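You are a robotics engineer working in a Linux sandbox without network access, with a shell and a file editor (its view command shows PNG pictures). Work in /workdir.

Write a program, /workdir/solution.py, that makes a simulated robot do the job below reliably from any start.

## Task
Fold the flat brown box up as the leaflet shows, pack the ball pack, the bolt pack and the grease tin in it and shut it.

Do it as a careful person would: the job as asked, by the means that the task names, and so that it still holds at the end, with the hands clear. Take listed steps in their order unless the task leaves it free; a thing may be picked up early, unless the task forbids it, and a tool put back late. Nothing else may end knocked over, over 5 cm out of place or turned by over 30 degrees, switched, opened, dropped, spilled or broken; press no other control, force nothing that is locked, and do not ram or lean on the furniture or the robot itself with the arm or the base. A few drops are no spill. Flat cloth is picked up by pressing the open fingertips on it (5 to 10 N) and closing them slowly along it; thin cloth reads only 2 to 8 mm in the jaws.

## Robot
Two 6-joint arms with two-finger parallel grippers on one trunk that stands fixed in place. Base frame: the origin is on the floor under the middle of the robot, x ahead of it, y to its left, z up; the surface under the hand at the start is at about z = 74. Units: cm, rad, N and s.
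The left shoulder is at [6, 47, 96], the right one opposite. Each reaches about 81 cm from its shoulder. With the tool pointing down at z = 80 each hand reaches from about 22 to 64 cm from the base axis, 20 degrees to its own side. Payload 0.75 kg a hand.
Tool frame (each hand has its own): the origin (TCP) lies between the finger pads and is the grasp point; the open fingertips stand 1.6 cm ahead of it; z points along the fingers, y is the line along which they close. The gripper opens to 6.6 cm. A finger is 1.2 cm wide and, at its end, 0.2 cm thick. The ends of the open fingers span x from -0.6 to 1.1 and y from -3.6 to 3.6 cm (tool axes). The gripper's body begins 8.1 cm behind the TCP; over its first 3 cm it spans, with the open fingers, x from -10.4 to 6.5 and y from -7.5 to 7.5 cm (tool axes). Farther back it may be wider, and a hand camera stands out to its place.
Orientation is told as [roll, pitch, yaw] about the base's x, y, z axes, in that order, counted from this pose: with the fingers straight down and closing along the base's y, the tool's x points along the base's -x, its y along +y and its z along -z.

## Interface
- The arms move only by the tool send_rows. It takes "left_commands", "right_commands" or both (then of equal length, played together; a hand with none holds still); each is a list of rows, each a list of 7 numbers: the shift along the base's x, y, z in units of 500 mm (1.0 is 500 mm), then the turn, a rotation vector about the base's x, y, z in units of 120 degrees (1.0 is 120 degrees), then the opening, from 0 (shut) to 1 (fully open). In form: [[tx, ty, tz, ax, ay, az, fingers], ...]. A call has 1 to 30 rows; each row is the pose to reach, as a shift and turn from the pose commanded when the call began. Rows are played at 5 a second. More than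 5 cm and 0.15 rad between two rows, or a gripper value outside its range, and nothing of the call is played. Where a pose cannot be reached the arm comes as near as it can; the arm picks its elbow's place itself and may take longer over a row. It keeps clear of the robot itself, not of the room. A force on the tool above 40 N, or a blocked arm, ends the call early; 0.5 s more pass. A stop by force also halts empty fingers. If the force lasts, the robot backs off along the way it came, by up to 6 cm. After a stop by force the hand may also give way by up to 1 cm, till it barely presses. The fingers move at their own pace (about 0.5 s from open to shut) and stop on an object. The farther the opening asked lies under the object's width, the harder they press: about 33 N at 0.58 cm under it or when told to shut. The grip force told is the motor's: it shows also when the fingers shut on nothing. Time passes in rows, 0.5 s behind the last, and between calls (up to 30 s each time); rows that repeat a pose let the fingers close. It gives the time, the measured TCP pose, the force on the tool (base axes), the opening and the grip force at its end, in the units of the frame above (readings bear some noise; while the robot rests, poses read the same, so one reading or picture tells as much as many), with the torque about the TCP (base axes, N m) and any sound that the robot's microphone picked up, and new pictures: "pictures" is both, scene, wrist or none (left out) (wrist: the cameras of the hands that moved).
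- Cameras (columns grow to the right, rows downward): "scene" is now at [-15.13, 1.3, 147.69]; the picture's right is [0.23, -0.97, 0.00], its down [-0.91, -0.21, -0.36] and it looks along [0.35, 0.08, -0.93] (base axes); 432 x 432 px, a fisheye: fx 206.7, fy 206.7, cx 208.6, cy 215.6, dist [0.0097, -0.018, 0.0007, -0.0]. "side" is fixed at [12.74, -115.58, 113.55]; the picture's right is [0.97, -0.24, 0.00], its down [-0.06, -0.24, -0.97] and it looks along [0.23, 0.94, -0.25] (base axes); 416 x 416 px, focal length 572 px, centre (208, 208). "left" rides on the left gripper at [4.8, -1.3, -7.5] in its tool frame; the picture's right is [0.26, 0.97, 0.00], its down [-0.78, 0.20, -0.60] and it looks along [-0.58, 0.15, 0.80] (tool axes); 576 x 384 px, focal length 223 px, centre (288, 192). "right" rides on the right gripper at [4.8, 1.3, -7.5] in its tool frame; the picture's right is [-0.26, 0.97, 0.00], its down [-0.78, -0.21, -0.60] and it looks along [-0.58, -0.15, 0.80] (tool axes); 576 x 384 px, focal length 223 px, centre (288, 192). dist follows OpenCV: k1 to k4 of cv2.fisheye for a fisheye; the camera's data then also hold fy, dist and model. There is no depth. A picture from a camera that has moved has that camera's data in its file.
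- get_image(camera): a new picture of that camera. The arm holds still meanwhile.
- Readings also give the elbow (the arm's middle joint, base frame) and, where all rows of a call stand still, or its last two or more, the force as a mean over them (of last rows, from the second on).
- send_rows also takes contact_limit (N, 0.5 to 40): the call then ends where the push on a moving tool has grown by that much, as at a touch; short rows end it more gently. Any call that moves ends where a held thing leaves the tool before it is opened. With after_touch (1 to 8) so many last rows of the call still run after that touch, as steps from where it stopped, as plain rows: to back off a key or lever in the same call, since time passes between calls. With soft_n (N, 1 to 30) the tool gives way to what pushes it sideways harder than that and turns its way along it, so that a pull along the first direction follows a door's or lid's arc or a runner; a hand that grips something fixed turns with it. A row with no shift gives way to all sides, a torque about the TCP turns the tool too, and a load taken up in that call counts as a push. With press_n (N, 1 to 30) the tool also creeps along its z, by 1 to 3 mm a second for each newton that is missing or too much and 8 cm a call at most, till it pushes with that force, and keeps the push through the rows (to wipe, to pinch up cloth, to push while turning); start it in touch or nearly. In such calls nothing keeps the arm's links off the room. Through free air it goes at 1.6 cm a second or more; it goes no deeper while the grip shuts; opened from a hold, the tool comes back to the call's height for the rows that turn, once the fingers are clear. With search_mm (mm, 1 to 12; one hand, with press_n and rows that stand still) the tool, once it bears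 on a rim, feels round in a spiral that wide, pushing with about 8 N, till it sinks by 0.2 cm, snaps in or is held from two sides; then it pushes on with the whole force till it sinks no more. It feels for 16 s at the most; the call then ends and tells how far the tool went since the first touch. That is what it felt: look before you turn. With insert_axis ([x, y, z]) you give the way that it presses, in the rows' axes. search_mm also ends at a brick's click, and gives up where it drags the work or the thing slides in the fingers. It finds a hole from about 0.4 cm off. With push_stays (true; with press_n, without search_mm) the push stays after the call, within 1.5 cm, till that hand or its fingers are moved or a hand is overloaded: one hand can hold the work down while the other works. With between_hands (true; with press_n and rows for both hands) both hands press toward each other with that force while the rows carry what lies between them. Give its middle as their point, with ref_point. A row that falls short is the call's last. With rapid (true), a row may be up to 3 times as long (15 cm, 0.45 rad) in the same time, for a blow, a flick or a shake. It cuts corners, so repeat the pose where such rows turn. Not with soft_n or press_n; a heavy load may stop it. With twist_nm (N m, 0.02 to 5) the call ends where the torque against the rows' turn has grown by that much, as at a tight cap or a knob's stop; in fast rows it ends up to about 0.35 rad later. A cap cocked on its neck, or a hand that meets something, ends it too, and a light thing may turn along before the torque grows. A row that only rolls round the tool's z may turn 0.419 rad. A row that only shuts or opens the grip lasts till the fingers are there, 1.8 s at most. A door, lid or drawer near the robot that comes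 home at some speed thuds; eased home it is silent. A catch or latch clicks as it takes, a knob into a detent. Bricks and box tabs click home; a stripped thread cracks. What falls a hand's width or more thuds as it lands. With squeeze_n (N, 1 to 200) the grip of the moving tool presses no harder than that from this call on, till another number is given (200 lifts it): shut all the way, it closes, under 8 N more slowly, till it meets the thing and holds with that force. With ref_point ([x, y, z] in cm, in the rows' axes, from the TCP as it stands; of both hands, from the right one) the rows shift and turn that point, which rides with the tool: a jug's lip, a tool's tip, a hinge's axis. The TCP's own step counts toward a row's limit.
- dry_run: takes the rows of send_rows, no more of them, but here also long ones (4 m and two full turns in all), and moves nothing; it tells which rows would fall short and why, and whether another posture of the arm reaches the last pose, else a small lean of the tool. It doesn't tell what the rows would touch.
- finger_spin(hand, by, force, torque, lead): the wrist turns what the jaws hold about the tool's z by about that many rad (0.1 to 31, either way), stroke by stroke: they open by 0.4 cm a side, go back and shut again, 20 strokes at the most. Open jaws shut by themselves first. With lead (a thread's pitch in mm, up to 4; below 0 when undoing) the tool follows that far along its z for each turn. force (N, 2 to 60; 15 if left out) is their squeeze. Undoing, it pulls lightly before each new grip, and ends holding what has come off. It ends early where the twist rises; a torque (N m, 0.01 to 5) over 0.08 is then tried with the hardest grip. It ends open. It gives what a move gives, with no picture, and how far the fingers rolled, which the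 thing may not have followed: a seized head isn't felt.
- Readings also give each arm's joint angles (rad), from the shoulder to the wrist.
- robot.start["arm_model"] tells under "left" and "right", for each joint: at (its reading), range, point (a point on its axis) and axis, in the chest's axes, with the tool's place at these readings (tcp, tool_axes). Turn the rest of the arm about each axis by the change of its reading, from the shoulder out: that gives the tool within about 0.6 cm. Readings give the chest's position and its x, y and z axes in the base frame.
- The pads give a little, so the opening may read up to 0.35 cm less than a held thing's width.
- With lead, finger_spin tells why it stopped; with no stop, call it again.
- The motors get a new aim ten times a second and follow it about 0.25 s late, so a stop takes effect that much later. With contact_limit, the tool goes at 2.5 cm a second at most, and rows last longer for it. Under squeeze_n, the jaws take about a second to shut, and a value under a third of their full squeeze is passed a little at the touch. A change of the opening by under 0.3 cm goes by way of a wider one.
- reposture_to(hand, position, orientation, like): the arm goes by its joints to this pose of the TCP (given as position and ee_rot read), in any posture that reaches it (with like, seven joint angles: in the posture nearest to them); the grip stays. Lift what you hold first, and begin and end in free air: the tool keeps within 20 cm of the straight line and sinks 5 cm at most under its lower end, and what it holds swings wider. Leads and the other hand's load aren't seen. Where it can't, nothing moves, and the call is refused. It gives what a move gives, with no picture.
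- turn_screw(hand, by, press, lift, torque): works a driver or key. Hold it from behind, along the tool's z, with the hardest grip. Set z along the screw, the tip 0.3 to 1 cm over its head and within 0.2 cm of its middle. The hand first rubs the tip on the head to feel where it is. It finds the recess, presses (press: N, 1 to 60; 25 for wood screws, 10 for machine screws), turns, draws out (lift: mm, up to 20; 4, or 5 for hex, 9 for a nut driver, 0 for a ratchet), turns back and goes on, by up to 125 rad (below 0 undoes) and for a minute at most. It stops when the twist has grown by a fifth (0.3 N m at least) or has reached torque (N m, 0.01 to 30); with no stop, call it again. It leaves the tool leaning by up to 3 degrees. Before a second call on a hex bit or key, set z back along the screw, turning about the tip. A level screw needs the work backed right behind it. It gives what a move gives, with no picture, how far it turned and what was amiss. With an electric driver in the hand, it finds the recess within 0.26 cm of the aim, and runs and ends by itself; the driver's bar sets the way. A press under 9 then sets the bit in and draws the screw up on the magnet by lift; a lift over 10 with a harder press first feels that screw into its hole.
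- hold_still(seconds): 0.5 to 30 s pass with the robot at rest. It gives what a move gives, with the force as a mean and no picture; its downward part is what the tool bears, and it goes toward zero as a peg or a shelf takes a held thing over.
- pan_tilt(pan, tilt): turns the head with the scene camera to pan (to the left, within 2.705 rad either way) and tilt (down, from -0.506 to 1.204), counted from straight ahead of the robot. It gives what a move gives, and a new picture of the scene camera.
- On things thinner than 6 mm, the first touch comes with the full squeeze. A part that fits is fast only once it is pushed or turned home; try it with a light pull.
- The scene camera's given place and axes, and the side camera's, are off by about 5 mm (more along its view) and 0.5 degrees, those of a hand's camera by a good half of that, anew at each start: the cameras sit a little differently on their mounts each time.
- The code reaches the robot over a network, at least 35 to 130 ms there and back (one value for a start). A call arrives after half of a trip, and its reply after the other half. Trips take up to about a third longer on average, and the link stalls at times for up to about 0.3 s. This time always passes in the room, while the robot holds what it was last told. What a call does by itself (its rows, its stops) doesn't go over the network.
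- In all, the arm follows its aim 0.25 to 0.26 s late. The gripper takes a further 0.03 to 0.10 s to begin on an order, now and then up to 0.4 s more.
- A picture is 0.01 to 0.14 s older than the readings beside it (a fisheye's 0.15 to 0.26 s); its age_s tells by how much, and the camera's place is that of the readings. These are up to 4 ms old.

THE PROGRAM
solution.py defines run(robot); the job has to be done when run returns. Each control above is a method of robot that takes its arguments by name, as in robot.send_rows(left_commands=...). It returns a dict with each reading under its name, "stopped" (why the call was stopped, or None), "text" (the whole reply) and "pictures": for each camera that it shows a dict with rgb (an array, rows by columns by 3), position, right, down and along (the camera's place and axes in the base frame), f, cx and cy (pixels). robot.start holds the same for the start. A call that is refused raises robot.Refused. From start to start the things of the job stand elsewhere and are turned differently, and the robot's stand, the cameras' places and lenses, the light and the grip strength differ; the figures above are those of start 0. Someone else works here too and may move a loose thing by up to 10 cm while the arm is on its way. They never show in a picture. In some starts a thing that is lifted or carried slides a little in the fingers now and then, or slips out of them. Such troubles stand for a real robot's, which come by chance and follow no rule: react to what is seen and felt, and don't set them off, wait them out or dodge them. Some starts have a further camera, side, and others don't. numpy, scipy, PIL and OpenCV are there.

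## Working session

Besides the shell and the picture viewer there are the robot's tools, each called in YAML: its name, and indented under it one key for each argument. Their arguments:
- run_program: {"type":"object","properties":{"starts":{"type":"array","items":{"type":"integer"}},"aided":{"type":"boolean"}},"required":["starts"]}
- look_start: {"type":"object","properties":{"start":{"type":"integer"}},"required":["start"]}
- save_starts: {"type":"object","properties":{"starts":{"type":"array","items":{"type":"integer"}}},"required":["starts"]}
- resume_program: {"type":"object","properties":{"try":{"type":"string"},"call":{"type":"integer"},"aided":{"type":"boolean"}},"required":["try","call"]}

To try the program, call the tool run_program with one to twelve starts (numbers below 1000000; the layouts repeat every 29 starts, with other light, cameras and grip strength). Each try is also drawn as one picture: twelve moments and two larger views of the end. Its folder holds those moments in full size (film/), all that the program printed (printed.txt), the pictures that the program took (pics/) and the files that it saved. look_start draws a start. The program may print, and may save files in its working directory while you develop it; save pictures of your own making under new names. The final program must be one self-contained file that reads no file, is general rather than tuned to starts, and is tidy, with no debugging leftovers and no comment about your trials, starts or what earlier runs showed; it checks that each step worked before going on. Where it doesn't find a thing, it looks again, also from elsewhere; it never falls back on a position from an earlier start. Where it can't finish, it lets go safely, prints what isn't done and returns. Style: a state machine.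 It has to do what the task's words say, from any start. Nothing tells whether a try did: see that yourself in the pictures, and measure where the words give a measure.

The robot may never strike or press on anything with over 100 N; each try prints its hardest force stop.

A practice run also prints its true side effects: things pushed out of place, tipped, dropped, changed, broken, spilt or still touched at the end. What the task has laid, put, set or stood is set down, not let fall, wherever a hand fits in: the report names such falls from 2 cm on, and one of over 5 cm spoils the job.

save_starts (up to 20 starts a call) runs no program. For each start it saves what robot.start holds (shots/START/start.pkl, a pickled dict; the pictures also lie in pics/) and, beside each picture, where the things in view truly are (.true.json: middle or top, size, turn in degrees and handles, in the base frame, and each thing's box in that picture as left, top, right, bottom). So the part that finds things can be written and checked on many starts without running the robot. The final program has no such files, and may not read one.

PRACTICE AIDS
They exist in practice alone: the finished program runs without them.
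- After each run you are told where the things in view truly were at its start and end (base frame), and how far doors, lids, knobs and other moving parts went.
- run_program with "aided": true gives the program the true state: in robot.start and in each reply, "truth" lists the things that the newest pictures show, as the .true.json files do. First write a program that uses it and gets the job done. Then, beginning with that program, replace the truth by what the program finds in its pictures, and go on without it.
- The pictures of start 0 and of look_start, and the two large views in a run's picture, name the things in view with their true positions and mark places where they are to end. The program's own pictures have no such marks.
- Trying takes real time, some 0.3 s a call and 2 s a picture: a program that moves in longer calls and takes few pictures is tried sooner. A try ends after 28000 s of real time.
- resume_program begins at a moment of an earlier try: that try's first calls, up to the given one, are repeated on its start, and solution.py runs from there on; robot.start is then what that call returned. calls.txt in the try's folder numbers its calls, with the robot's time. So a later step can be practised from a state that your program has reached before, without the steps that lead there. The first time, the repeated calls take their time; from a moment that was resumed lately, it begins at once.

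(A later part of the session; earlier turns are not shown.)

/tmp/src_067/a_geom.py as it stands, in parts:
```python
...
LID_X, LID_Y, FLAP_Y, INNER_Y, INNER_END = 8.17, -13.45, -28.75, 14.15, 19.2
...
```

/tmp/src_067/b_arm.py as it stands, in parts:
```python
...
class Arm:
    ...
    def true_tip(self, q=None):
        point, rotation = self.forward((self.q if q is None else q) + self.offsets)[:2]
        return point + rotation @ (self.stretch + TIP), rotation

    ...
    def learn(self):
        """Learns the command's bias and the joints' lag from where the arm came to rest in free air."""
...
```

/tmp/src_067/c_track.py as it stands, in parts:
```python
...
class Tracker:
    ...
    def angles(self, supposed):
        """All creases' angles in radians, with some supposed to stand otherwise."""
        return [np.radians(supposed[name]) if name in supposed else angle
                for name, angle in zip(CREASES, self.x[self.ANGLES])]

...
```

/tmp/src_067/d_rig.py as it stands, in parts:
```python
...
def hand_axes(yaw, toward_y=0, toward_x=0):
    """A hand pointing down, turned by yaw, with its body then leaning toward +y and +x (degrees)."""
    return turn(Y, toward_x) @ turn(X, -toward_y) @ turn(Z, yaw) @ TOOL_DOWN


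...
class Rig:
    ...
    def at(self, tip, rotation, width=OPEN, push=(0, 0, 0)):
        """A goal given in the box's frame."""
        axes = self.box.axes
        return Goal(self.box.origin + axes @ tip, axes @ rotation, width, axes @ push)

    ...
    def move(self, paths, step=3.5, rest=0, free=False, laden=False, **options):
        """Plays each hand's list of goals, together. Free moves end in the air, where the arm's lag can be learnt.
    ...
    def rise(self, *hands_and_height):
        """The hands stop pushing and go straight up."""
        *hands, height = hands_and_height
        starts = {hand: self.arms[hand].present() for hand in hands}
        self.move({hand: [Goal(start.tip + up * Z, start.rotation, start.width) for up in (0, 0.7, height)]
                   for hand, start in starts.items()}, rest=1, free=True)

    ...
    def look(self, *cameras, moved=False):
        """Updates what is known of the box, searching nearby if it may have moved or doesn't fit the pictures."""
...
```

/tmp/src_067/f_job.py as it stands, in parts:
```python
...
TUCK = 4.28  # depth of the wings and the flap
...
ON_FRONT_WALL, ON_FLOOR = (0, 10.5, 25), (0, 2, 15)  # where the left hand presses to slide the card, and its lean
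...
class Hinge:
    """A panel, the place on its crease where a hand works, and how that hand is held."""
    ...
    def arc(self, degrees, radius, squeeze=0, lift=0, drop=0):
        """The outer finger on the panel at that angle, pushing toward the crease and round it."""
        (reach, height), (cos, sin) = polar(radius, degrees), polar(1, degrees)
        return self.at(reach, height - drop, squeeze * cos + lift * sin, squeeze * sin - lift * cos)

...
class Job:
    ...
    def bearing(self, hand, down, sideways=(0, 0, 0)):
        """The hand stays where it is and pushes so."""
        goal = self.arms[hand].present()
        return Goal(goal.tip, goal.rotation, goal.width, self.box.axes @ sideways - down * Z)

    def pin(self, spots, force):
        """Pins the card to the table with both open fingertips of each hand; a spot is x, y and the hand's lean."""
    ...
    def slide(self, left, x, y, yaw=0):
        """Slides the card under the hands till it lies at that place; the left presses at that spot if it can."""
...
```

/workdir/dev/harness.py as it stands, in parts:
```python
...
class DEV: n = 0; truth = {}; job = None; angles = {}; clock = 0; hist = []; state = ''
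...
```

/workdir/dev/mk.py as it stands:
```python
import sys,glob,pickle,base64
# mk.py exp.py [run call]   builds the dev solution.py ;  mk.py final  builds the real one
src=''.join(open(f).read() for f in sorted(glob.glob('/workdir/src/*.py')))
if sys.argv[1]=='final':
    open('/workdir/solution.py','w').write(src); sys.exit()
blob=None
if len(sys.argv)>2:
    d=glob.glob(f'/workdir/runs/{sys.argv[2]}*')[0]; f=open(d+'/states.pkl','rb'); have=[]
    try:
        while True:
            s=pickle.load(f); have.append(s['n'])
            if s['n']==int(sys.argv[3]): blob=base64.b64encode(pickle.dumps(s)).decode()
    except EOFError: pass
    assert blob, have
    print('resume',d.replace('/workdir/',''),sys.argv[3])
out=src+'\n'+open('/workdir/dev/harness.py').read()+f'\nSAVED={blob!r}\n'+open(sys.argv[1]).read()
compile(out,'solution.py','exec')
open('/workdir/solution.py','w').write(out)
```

```bash
cd /workdir && cat > dev/e32.py <<'EOF'
def trial(j, squeeze, hold, lean, x0=3.5, side=0):
    rig = j.rig; hinge = Hinge(rig, "right", (x0, FLAP_Y), -Y, TUCK, hand_axes(0, lean, side)); edge = TUCK; hand, holder = 'right', 'left'
    rig.move({hand: [hinge.at(edge + 0.8, 3), hinge.at(edge + 0.6, 1.2)], holder: [j.bearing(holder, hold)]}, step=1.5, rest=1)
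    j.arms[hand].learn(); rig.look(hand); a0 = DEV.angles.get('flap'); p0 = j.box.x[:3].copy()
    landing = [hinge.at(edge + 0.55, height, 0, down) for height, down in ((0.3, 0), (0, 2), (0, 5))]
    pressing = [hinge.at(edge + gap, 0, inward, down) for gap, inward, down in ((0.5, 4, 4), (0, 5, 4), (0, squeeze, 5), (0, squeeze + 1, 3))]
    plain, braced = j.bearing(holder, hold), j.bearing(holder, hold, 0.5 * squeeze * hinge.out)
    rig.move({hand: landing + pressing, holder: [plain] * 5 + [braced]}, step=0.6); F = j.arms[hand].force.copy()
    rig.move({hand: [hinge.arc(d, edge, squeeze, min(d / 2, 2 + d / 8)) for d in range(0, 21, 2)]})
    arm = j.arms[hand]; miss = np.linalg.norm(arm.true_tip()[0] - arm.goal.tip)
    rig.move({hand: [hinge.arc(18, edge, 4, 2), hinge.at(edge + 0.8, 3)], holder: [j.bearing(holder, hold)]}, step=0.8)
    rig.look(hand); dp = j.box.x[:3] - p0
    print(f'sq{squeeze} hold{hold} lean{lean} side{side} flap0={a0} F={F[1]:.0f} miss={miss:.1f} dy={dp[1]:.2f} dyaw={np.degrees(dp[2]):.1f}')
def experiment(j):
    for rep in range(2):
        for v in VARIANTS:
            j.slide(ON_FLOOR, 38.2, 11)
            j.rig.move({"right": [Hinge(j.rig, "right", (3.5, FLAP_Y), -Y, TUCK, hand_axes(0, -17)).at(TUCK + 5, 9)]})
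            j.pin({"left": (-0.8, -20, 36)}, v[1]); trial(j, *v); j.rig.rise('left', 'right', 8)
VARIANTS = [(13, 22, -17), (16, 22, -17), (13, 28, -17), (16, 28, -17), (13, 22, -12), (13, 22, -17, 3.5, 10)]
EOF
python3 dev/mk.py dev/e32.py 067_start65 286
```

```text
resume runs/067_start65 286
```

resume_program:
  try: "runs/067_start65"
  call: 286
  aided: true

```text
start 65: the program ran to its end; ended at 953 s after 308 calls; force stops 0; side effects: none; picture: runs/068_start65/film.png
truly, at the start (base frame, cm): flat brown box middle [44.0, -11.6, 74.1], turned -177.0 degrees; ball pack middle [36.9, 14.0, 75.0], turned -167.0 degrees; flat brown box inside top [44.0, -11.7, 74.3], turned -177.0 degrees; bolt pack middle [49.2, 21.2, 75.0], turned 132.0 degrees; grease tin middle [59.3, 20.9, 75.0], turned 164.0 degrees; flat brown box right side middle [32.7, -12.1, 74.1], turned to 0.0 degrees (shut 90.0, open 0.0); flat brown box inner wall middle [43.1, 5.2, 74.1], turned to -0.0 degrees (shut 90.0, open 0.0); flat brown box right front ear middle [32.1, -1.4, 74.1], turned to -0.0 degrees (shut 90.0, open 0.0); flat brown box wall top middle [43.3, 2.2, 74.1], turned to -0.0 degrees (shut 90.0, open 0.0); flat brown box right back ear middle [33.2, -22.9, 74.1], turned to 0.0 degrees (shut 90.0, open 0.0); flat brown box front wall middle [43.4, -0.8, 74.1], turned to -0.0 degrees (shut 90.0, open 0.0); flat brown box back wall middle [44.5, -22.4, 74.1], turned to -0.0 degrees (shut 90.0, open 0.0); flat brown box left side middle [55.3, -11.0, 74.1], turned to -0.0 degrees (shut 90.0, open 0.0); flat brown box left front ear middle [54.7, -0.3, 74.1], turned to -0.0 degrees (shut 90.0, open 0.0); flat brown box right lid wing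 middle [34.8, -33.5, 74.1], turned to 0.0 degrees (shut 90.0, open 0.0); flat brown box lid middle [45.0, -32.7, 74.1], turned to 0.0 degrees (shut 90.0, open 0.0)
truly, at the end (base frame, cm): flat brown box middle [38.7, 11.3, 74.2], turned -178.0 degrees; ball pack middle [36.9, 27.6, 75.0], turned 90.0 degrees; flat brown box inside top [38.7, 11.1, 74.3], turned -178.0 degrees; bolt pack middle [48.9, 27.5, 75.0], turned 91.0 degrees; grease tin middle [58.0, 27.4, 75.0], turned 118.0 degrees; flat brown box right back ear middle [33.2, 2.9, 76.8], turned to 84.2 degrees (shut 90.0, open 0.0); flat brown box lid middle [39.5, -9.8, 74.1], turned to 0.1 degrees (shut 90.0, open 0.0); flat brown box back wall middle [39.1, 0.4, 74.2], turned to -0.1 degrees (shut 90.0, open 0.0); flat brown box right lid wing middle [29.3, -10.6, 74.2], turned to 0.7 degrees (shut 90.0, open 0.0); flat brown box lid flap middle [40.0, -19.6, 74.5], turned to 10.2 degrees (shut 90.0, open 0.0); flat brown box left back ear middle [44.7, 3.4, 76.8], turned to 85.0 degrees (shut 90.0, open 0.0); flat brown box left lid wing middle [49.8, -9.7, 74.2], turned to 0.7 degrees (shut 90.0, open 0.0); flat brown box right side middle [30.0, 10.9, 76.8], turned to 89.3 degrees (shut 90.0, open 0.0); flat brown box left side middle [47.3, 11.6, 76.8], turned to 90.5 degrees (shut 90.0, open 0.0); flat brown box right front ear middle [32.6, 19.1, 76.8], turned to 85.8 degrees (shut 90.0, open 0.0); flat brown box inner wall middle [38.2, 20.9, 79.6], turned to 53.5 degrees (shut 90.0, open 0.0)
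truly, parts that move: flat brown box right side turns from 90 (shut) to 0 (open) degrees: 0 at the start, -0.2 to 152.2 on the way, 89.3 at the end; flat brown box inner wall turns from 90 (shut) to 0 (open) degrees: -0 at the start, -0 to 93.1 on the way, 53.5 at the end; flat brown box right front ear turns from 90 (shut) to 0 (open) degrees: -0 at the start, -49.6 to 144.9 on the way, 85.8 at the end; flat brown box wall top turns from 90 (shut) to 0 (open) degrees: -0 at the start, -0.3 to 97.8 on the way, 56.3 at the end; flat brown box right back ear turns from 90 (shut) to 0 (open) degrees: 0 at the start, -49.5 to 144.9 on the way, 84.2 at the end; flat brown box front wall turns from 90 (shut) to 0 (open) degrees: -0 at the start, -1.2 to 90.5 on the way, 42.1 at the end; flat brown box back wall turns from 90 (shut) to 0 (open) degrees: -0 at the start, -2.8 to 3.4 on the way, -0.1 at the end; flat brown box left side turns from 90 (shut) to 0 (open) degrees: -0 at the start, -0 to 158.4 on the way, 90.5 at the end
sq13 hold22 lean-17 side0 flap0=0.1 F=-14 miss=4.4 dy=4.34 dyaw=-1.5
sq16 hold22 lean-17 side0 flap0=0.2 F=-22 miss=0.8 dy=0.32 dyaw=1.1
sq13 hold28 lean-17 side0 flap0=4.3 F=-20 miss=0.6 dy=0.22 dyaw=0.8
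sq16 hold28 lean-17 side0 flap0=7.5 F=-3 miss=4.8 dy=0.03 dyaw=-0.3
sq13 hold22 lean-12 side0 flap0=5.9 F=-19 miss=0.9 dy=0.33 dyaw=0.9
sq13 hold22 lean-17 side10 flap0=10.1 F=-3 miss=3.3 dy=0.03 dyaw=-0.2
sq13 hold22 lean-17 side0 flap0=7.4 F=-18 miss=2.7 dy=3.60 dyaw=-2.2
sq16 hold22 lean-17 side0 flap0=25.2 F=-2 miss=4.3 dy=0.03 dyaw=-0.1
sq13 hold28 lean-17 side0 flap0=12.1 F=-2 miss=2.7 dy=0.56 dyaw=8.9
sq16 hold28 lean-17 side0 flap0=11.5 F=-4 miss=3.4 dy=0.60 dyaw=8.8
sq13 hold22 lean-12 side0 flap0=11.1 F=-2 miss=3.0 dy=0.00 dyaw=0.2
sq13 hold22 lean-17 side10 flap0=10.9 F=-3 miss=3.2 dy=0.00 dyaw=-0.2
```

```bash
cd /workdir; ls; wc -l src/*; diff -r src /tmp/src_067 && echo same; grep -n "def " src/f_job.py
```

```text
dev
pics
runs
sheet.py
shots
solution.py
src
start0
tools.py
v
  158 src/a_geom.py
  151 src/b_arm.py
  345 src/c_track.py
  117 src/d_rig.py
   90 src/e_items.py
  696 src/f_job.py
   56 src/g_run.py
 1613 total
same
16:def finger(point, rotation, outward, width=OPEN):
22:def other(hand):
29:    def __init__(self, rig, hand, point, out, width, rotation, jaws=OPEN):
33:    def with_hand(self, rotation, jaws=OPEN):
36:    def at(self, reach, height, inward=0, down=0):
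41:    def arc(self, degrees, radius, squeeze=0, lift=0, drop=0):
46:    def angle(self):
55:    def __init__(self, robot):
62:    def hover(self, **goals):
66:    def park(self):
70:    def search(self, turns, stands=({},)):
79:    def survey(self):
92:    def find_again(self):
100:    def let_go(self):
117:    def find_items(self, items):
130:    def grip_for(self, item):
140:    def pick(self, item):
165:    def carry(self, item, place, rotation):
185:    def set_aside(self, item):
197:    def make_room(self):
209:    def lies_within(self, item, x=SIDE_X - 1, y=END_Y - 1):
213:    def pack(self, item):
235:    def work_place(self, s, edge):
243:    def bearing(self, hand, down, sideways=(0, 0, 0)):
248:    def pin(self, spots, force):
250:        def over(x, y, lean, height, part):
254:        def paths(*stages):
261:    def slide(self, left, x, y, yaw=0):
286:    def pry(self, hinge, squeeze, drop):
302:    def lift_edge(self, crease, hinge):
324:    def press_over(self, hinge, peak, leave):
337:    def gauge(self, hand, folded):
349:    def confirm(self, hand, crease, degrees, others=()):
354:    def raise_side(self, s):
367:    def fold_ear(self, hand, s):
372:        def on_ear(wall, fold, width, height=3.4):
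395:    def fold_back_ears(self):
402:    def fold_front_ears(self):
410:    def raise_front(self):
424:    def roll_over(self):
431:        def upper(front, over, along=1.25):
436:        def leaning(front, over, width, back=0, above=0):
440:        def spanning(over, height, force, along=1.25):
460:    def lock_tabs(self):
464:        def astride(inner, outer, height=1.15, width=None, down=0):
468:        def on_top(height, down=0):
496:    def fold_wing(self, s):
509:    def fold_flap(self):
521:    def raise_lid(self):
527:        def on_flap(back, width, above=0, pull=0):
533:        def under_lid(degrees):
564:    def on_lid(self, back, lid, along, lean, across=0, away=0, down=0):
569:    def bracing(self, gap=0.0, height=2.5):
573:    def see_lid(self, back, lid, **others):
580:    def place_box(self):
584:        def astride(height, width):
600:    def tip_lid(self):
616:    def tuck_wings(self):
620:        def on_wing(s, lid, fold, depth):
624:        def spanning(lid, fold, push=0):
629:        def poking(lid, fold, push=0, away=0):
633:        def pinch(*stages):
655:    def tuck_flap(self):
659:        def on_flap(lid, fold, depth, push=0, away=0):
681:    def press_shut(self):
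690:    def check_shut(self):
```

```bash
cd /workdir; cat src/f_job.py | sed -n 1,330p
```

```text
# ---------------------------------------------------------------- the job

TIP_CORNER = 0.52  # from the middle of a fingertip to its corner
TUCK = 4.28  # depth of the wings and the flap
DOUBLE_WALL = 0.92  # the most that the jaws read on the front wall when its tabs stand over their slots
WINGS, ROLLED = ("far wing", "near wing"), ("front wall", "wall top", "inner wall")
ON_FRONT_WALL, ON_FLOOR = (0, 10.5, 25), (0, 2, 15)  # where the left hand presses to slide the card, and its lean
OVER_THINGS, OVER_WALL = 2.8, 7.3  # how high things are carried
SHUT_PLACE = (37.5, -4, 0)  # where both hands reach round the box to shut it
LID_STANDS = [{"back wall": back, "lid": lid, **dict.fromkeys(WINGS, 88 if lid > 40 else 60)}
              for back, lid in ((40, 3), (45, 17), (60, 22), (85, 25), (90, 50), (90, 62), (90, 75), (90, 90))]
LOOKOUTS = ((42, 28, -90), (42, 15, -90), (30, 22, 0), (44, 22, 0), (36, 36, -90), (50, 30, -45), (36, 5, -45))
HOLD = 22  # N with which one hand pins the card while the other folds it


def finger(point, rotation, outward, width=OPEN):
    """Where the middle of the tips must be for the outward finger's lowest corner to lie at this point."""
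    across = rotation[:, 1] * np.sign(rotation[:, 1] @ outward)
    return point - across * width / 2 + Z * TIP_CORNER * abs(rotation[2, 0])


def other(hand):
    return HANDS[hand == "left"]


class Hinge:
    """A panel, the place on its crease where a hand works, and how that hand is held."""

    def __init__(self, rig, hand, point, out, width, rotation, jaws=OPEN):
        self.rig, self.hand, self.point, self.out, self.width = rig, hand, vec(*point, 0), out, width
        self.rotation, self.jaws = rotation, jaws

    def with_hand(self, rotation, jaws=OPEN):
        return Hinge(self.rig, self.hand, self.point[:2], self.out, self.width, rotation, jaws)

    def at(self, reach, height, inward=0, down=0):
        """The outer finger, so far out from the crease and so high, pushing inward and down."""
        tip = finger(self.point + reach * self.out + height * Z, self.rotation, self.out, self.jaws)
        return self.rig.at(tip, self.rotation, self.jaws, -inward * self.out - down * Z)

    def arc(self, degrees, radius, squeeze=0, lift=0, drop=0):
        """The outer finger on the panel at that angle, pushing toward the crease and round it."""
        (reach, height), (cos, sin) = polar(radius, degrees), polar(1, degrees)
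        return self.at(reach, height - drop, squeeze * cos + lift * sin, squeeze * sin - lift * cos)

    def angle(self):
        """How far round the crease the outer finger has come."""
        offset = self.rig.tip(self.hand) - finger(self.point + CARD / 2 * Z, self.rotation, self.out, self.jaws)
        return np.degrees(np.arctan2(offset[2], offset @ self.out))


class Job:
    """The actions of the state machine."""

    def __init__(self, robot):
        self.robot, self.rig = robot, Rig(robot)
        self.box, self.arms = self.rig.box, self.rig.arms
        self.items, self.table, self.carried = things_to_pack(), None, None

    # -------------------------------------------------------- finding things

    def hover(self, **goals):
        """Takes the hands as near to these goals in the air as they reach."""
        self.rig.move({hand: [self.arms[hand].within_reach(goal)] for hand, goal in goals.items()}, rest=1, free=True)

    def park(self):
        """Takes both hands out of the head's view."""
        self.hover(left=Goal((36, 30, 96), hand_axes(-45), OPEN), right=Goal((36, -38, 96), hand_axes(45), OPEN))

    def search(self, turns, stands=({},)):
        """Searches for the box with the head's camera, from one direction after another."""
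        self.park()
        for pan, tilt in ((-0.1, 1.0), (-0.4, 0.8), (0.2, 1.2)):
            scene = View("scene", self.robot.pan_tilt(pan=pan, tilt=tilt)["pictures"]["scene"], self.arms)
            if self.box.search(scene, turns, stands):
                return scene
        raise Trouble("the box doesn't show")

    def survey(self):
        """Finds the flat box and the table's edges, and learns how the hands' cameras sit."""
        rig, scene, unknown = self.rig, self.search(np.arange(-180, 180, 4)), set(HANDS)
        for n, (left, right) in enumerate((((-2, 17, 16), (0, -16, 16)), ((-3, 11, 8), (5, -12, 8)))):
            self.hover(left=rig.at(left, hand_axes(-90 * n, 10 + 15 * n)),
                       right=rig.at(right, hand_axes(-90 * n, -15 * n)))
            for hand in HANDS:
                view = rig.view(hand)
                if hand in unknown and self.box.find_mount(view):
                    unknown.remove(hand)
                require(self.box.update(view) >= 0, "the box isn't where it was")
        self.table = Table(self.box.camera(scene)[0])

    def find_again(self):
        """Finds the half-folded box after a trouble, and sees how its lid stands."""
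        raised = self.box.angle("back wall") > 20
        self.search(np.arange(-60, 61, 4), LID_STANDS if raised else [{}])
        self.hover(left=Goal(self.box.origin + (-2, 17, 20 if raised else 15), hand_axes(0, 20), OPEN),
                   right=Goal(self.box.origin + (0, -18, 24 if raised else 15), hand_axes(0, -20), OPEN))
        self.rig.look(*HANDS)

    def let_go(self):
        """Puts back what is being carried, and draws both hands out and up."""
        if self.carried and self.arms["left"].width > 2.5:
            with suppress(Trouble):
                self.carry(self.carried, self.carried.centre, self.arms["left"].present().rotation)
        self.carried = None
        for hand, arm in self.arms.items():
            start, width = arm.present(), min(arm.width + 2, OPEN)
            drawn = start.tip - 3 * start.rotation[:, 2] + Z
            raised = vec(*drawn[:2], max(drawn[2], TABLE + 9))
            clear = vec(drawn[0] - 2, drawn[1] + 4 * arm.side, max(drawn[2], TABLE + 16))
            opening = [(start.tip, start.width)] * 2 + [(start.tip, width)] * 3
            for path in (opening, [(drawn, width), (raised, width)], [(clear, width)]):
                with suppress(Trouble):
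                    self.rig.move({hand: [Goal(tip, start.rotation, jaws) for tip, jaws in path]},
                                  rest=1, free=len(path) == 1, squeeze_n=200)

    def find_items(self, items):
        """Looks over the table from one place after another till all of them have shown."""
        missing = list(items)
        for x, y, yaw in LOOKOUTS:
            self.hover(left=Goal((x, y, TABLE + 21), hand_axes(yaw, 15 * (y < 10)), 0))
            camera = self.box.camera(self.rig.view("left"))[0]
            missing = [item for item in missing if not item.find(camera)]
            if not missing:
                return
        raise Trouble(f"the {missing[0].name} doesn't show")

    # -------------------------------------------------------- moving the things to pack

    def grip_for(self, item):
        """The left hand's yaw and lean for a thing, and whether it then grips the long way."""
        options = []
        turns = dict.fromkeys(range(-90, 1, 15), 0) if item.round else {0: 0, 90: 30, 20: 28, -20: 28}
        for (askew, awkward), lean in product(turns.items(), range(0, 45, 5)):
            yaw = askew if item.round else (item.yaw + askew + 125) % 180 - 125
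            stretched = self.arms["left"].overreach(item.centre, item_axes(yaw, lean))
            options.append((20 * stretched + lean + awkward + abs(yaw + 90) / 50, yaw, lean, askew == 90))
        return min(options)[1:]

    def pick(self, item):
        """Grips a thing where it shows from close above. Returns the hand's lean, and if it grips the long way."""
        rig, arm = self.rig, self.arms["left"]
        for _ in range(5):
            aimed, lay, (yaw, lean, lengthwise) = item.centre, item.yaw, self.grip_for(item)
            rotation = item_axes(yaw, lean)
            rig.move({"left": [Goal(aimed + height * Z, rotation, OPEN) for height in (9, 4.5)]}, rest=1, free=True)
            if not item.find(self.box.camera(rig.view("left"))[0], aimed):
                self.find_items([item])
                continue
            twist = 0 if item.round else (item.yaw - lay + 90) % 180 - 90
            if np.linalg.norm(item.centre - aimed) > 1 or abs(twist) > 12:
                continue
            rotation = item_axes(yaw + twist, lean)
            descent = [Goal(item.centre + height * Z, rotation, OPEN) for height in (2.8, GRIP_HEIGHT)]
            rig.move({"left": descent}, step=0.6, rest=1)
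            if arm.true_tip()[0][2] < TABLE + 1.4:
                rig.grip("left", 0)
                if abs(arm.width - item.size[int(not lengthwise)] + 0.15) < 0.5:
                    self.carried = item
                    return lean, lengthwise
                rig.grip("left", OPEN)
            rig.rise("left", 5)
        raise Trouble(f"the {item.name} couldn't be gripped")

    def carry(self, item, place, rotation):
        """Takes what the left hand grips to that place, no higher than need be, and sets it down."""
        rig, arm = self.rig, self.arms["left"]
        start, end, held = arm.present(), Goal(place + GRIP_HEIGHT * Z, rotation, 0), arm.width
        count = int(np.linalg.norm(end.tip - start.tip) / 1.8)
        path = [start.toward(end, part) for part in np.linspace(0, 1, count + 2)]
        for goal in path:
            beside_box = (np.abs((goal.tip - self.box.origin) @ self.box.axes)[:2] - (SIDE_X, END_Y)).max()
            goal.tip[2] = TABLE + GRIP_HEIGHT + np.clip(OVER_WALL + 5 - beside_box, OVER_THINGS, OVER_WALL)
        item.fell = True
        over_place = Goal(end.tip + OVER_THINGS * Z, rotation, 0)
        rig.move({"left": path + [path[-1], over_place]}, step=2.6, rest=1, free=True, laden=True)
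        rig.grip("left", 0)
        require(abs(arm.width - held) < 1, f"the {item.name} slipped")
        descent = [Goal(end.tip + above * Z, rotation, 0, -down * Z) for above, down in ((1, 0), (0, 0), (0, 3))]
        rig.move({"left": descent}, step=0.5, rest=1)
        rig.grip("left", min(held + 1.4, OPEN))
        rig.rise("left", path[-1].tip[2] - end.tip[2] + 2.5)
        item.centre, item.fell, self.carried = place, False, None

    def set_aside(self, item):
        """Moves a thing to the nearest bare spot that is clear of the card and easy to reach."""
        spots = self.table.bare_spots(item.centre)
        require(len(spots), "the table has no bare spot")
        lean, lengthwise = self.pick(item)
        gaps = np.min([np.linalg.norm(spots - near.centre, axis=1) for near in self.items if near is not item], 0)
        stretched = self.arms["left"].overreach(spots + 2 * X, TOOL_DOWN)
        faults = np.maximum([3 * (self.table.aside - spots[:, 1]), 8.5 - gaps, stretched], 0).sum(0)
        best = (np.linalg.norm(spots - item.centre, axis=1) + 20 * faults).argmin()
        self.carry(item, spots[best], item_axes(0 if lengthwise else -90, lean))
        item.yaw = 90.0

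    def make_room(self):
        """Moves those of the things to pack that lie where the card will slide."""
        for _ in range(4):
            self.find_items(self.items)
            swept = self.work_place(-1, SIDE_X + WALL) + 19, self.table.aside - 1.5
            in_way = [item for item in self.items if (item.centre[:2] < swept).all()]
            if not in_way:
                return
            for item in sorted(in_way, key=lambda item: -item.centre[1]):
                self.set_aside(item)
        raise Trouble("the things to pack are still in the way")

    def lies_within(self, item, x=SIDE_X - 1, y=END_Y - 1):
        """Whether a thing lies that close to the middle of the box's floor."""
        return (np.abs((item.centre - self.box.origin) @ self.box.axes) < (x, y, 1)).all()

    def pack(self, item):
        """Puts a thing in its berth. One that fell into the box is set down anew if the hand fits round it."""
        for _ in range(4):
            self.find_items([item])
            yaw, lean, lengthwise = self.grip_for(item)
            if self.lies_within(item):
                if not (item.fell and self.lies_within(item, 3.7, 4.5) and abs(yaw + 90) < 25):
                    return
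                item.fell = False
            elif lengthwise or lean > 15:
                self.set_aside(item)
                continue
            self.rig.look("left", "scene")
            lean, lengthwise = self.pick(item)
            place = item.centre if lengthwise or lean > 20 else self.box.origin + self.box.axes @ item.berth
            self.carry(item, place, self.box.axes @ item_axes(-90 * (not lengthwise), lean))
            if item.find(self.box.camera(self.rig.view("left"))[0], place, CARD) and self.lies_within(item):
                return
        raise Trouble(f"the {item.name} isn't in the box")

    # -------------------------------------------------------- holding and sliding the card

    def work_place(self, s, edge):
        """The box's x for work on an edge so far from its middle, on the far (s = 1) or the near side (s = -1).

        The near edge then lies well on the table or well over its rim, and the far one is clear of the leaflet.
        """
        x = edge + (25.75 if self.table.near > 27.5 else max(25.75, self.table.near + 2.1))
        return min(x, self.table.leaflet - (edge + 3 if s > 0 else 10.4))

    def bearing(self, hand, down, sideways=(0, 0, 0)):
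        """The hand stays where it is and pushes so."""
        goal = self.arms[hand].present()
        return Goal(goal.tip, goal.rotation, goal.width, self.box.axes @ sideways - down * Z)

    def pin(self, spots, force):
        """Pins the card to the table with both open fingertips of each hand; a spot is x, y and the hand's lean."""
        def over(x, y, lean, height, part):
            touching = CARD + TIP_CORNER * abs(np.sin(np.radians(lean)))
            return self.rig.at((x, y, touching + height), hand_axes(-90, lean), OPEN, -part * force * Z)

        def paths(*stages):
            return {hand: [over(*spot, *stage) for stage in stages] for hand, spot in spots.items()}

        self.rig.move(paths((8.5, 0), (1.5, 0)), rest=1, free=True)
        self.rig.look(*spots)
        self.rig.move(paths((0.7, 0), (0, 0), (0, 0.4), (0, 1)), step=0.8)

    def slide(self, left, x, y, yaw=0):
        """Slides the card under the hands till it lies at that place; the left presses at that spot if it can."""
        rig, box = self.rig, self.box
        for slack in (1.4, 1, 1, 1.4, 2, 2):
            offset, twist = vec(x, y, TABLE) - box.origin, yaw - np.degrees(box.x[2])
            if (np.abs([*offset[:2], twist]) < slack * vec(0.7, 1.3, 3)).all():
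                return
            pressing = rig.at((*left[:2], 0), hand_axes(-90, left[2]))
            alone = self.arms["left"].overreach(pressing.tip, pressing.rotation) > 0.5
            spots = {"right": (0, -6, -10)} if alone else {"left": left, "right": (0, -20, -10)}
            self.pin(spots, 8)
            origin, paths = box.origin, {}
            for hand in spots:
                start, turns = self.arms[hand].present(), [turn(Z, k / 4 * twist) for k in range(5)]
                tips = [origin + k / 4 * offset + rotation @ (start.tip - origin) for k, rotation in enumerate(turns)]
                drag = start.push + 2.5 * unit(tips[-1] - tips[0])
                paths[hand] = [Goal(tip, rotation @ start.rotation, OPEN, drag) for tip, rotation in zip(tips, turns)]
            rig.move(paths, step=1.2, rest=1)
            box.x[Tracker.PLACE] = x, y, np.radians(yaw - alone * twist / 2)  # under one hand it may not turn along
            rig.rise(*spots, 8)
            rig.look(*HANDS, "scene", moved=True)
        raise Trouble("the box doesn't slide into place")

    # -------------------------------------------------------- folding

    def pry(self, hinge, squeeze, drop):
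        """Presses a fingertip on the table against a panel's edge and lifts. Returns how far it ends off its arc."""
        rig, hand, holder, edge = self.rig, hinge.hand, other(hinge.hand), hinge.width
        rig.move({hand: [hinge.at(edge + 0.8, 3), hinge.at(edge + 0.6, 1.2)]}, step=1.5, rest=1, free=True)
        rig.look(hand)
        landing = [hinge.at(edge + 0.55, height, 0, down) for height, down in ((0.3, 0), (0, 2), (0, 5))]
        pressing = [hinge.at(edge + gap, 0, inward, down)
                    for gap, inward, down in ((0.5, 4, 4), (0, 5, 4), (0, squeeze, 5), (0, squeeze + 1, 3))]
        plain, braced = self.bearing(holder, HOLD), self.bearing(holder, HOLD, 0.5 * squeeze * hinge.out)
        rig.move({hand: landing + pressing, holder: [plain] * 5 + [braced]}, step=0.6)
        lifting = [hinge.arc(degrees, edge, squeeze, min(degrees / 2, 2 + degrees / 8), drop * min(degrees / 14, 1))
                   for degrees in range(0, 35, 2)]
        rig.move({hand: lifting})
        arm = self.arms[hand]
        return np.linalg.norm(arm.true_tip()[0] - arm.goal.tip)

    def lift_edge(self, crease, hinge):
        """Pries a flat panel up a little, lets it settle, then gets the fingertip under it and lifts it halfway."""
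        rig, hand, edge, holder, ajar = self.rig, hinge.hand, hinge.width, other(hinge.hand), False
        for _ in range(7):
            standing = self.box.angle(crease) > 24
            miss = self.pry(hinge, *((8, 0.6) if ajar or standing else (13, 0)))
            held = standing or miss < 1.15
            if not held and miss < 2.7:
                held = self.box.favours({crease: 42}, {crease: 2}, rig.view(hand)) > 0.45
            if standing or held and ajar:
                onward = [hinge.arc(degrees, edge, squeeze, 4, 0.7) for degrees, squeeze in ((43, 5), (58, 2))]
                rig.move({hand: onward, holder: [self.bearing(holder, HOLD)]}, step=0.6)
                return
            away = [hinge.arc(33, edge, 4, 2), hinge.at(edge + 0.8, 3.5)]
            rig.move({hand: away, holder: [self.bearing(holder, HOLD)]}, step=0.8)
            if ajar := held:
                self.box.expect(crease, 9, 4)
            else:
                rig.move({hand: [hinge.at(edge + 1.5, 9)]}, rest=1, free=True)
                self.gauge(hand, {crease: 48})
        raise Trouble(f"the {crease} can't be pried up")

    def press_over(self, hinge, peak, leave):
        """Pushes a lifted panel on to the peak angle, holds it there to take its set, and eases it back."""
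        rig, hand, holder, radius = self.rig, hinge.hand, other(hinge.hand), hinge.width - 1.2
        angles, force, short = np.linspace(75, peak, 6), peak / 22, []
        pushing = [hinge.arc(degrees, radius, 0, degrees / 22, -CARD) for degrees in angles]
        rig.move({hand: pushing, holder: [self.bearing(holder, HOLD)]}, step=1.2, rest=1)
        while sum(degrees < 2.5 for degrees in short) < 7 and len(short) < 16:
```

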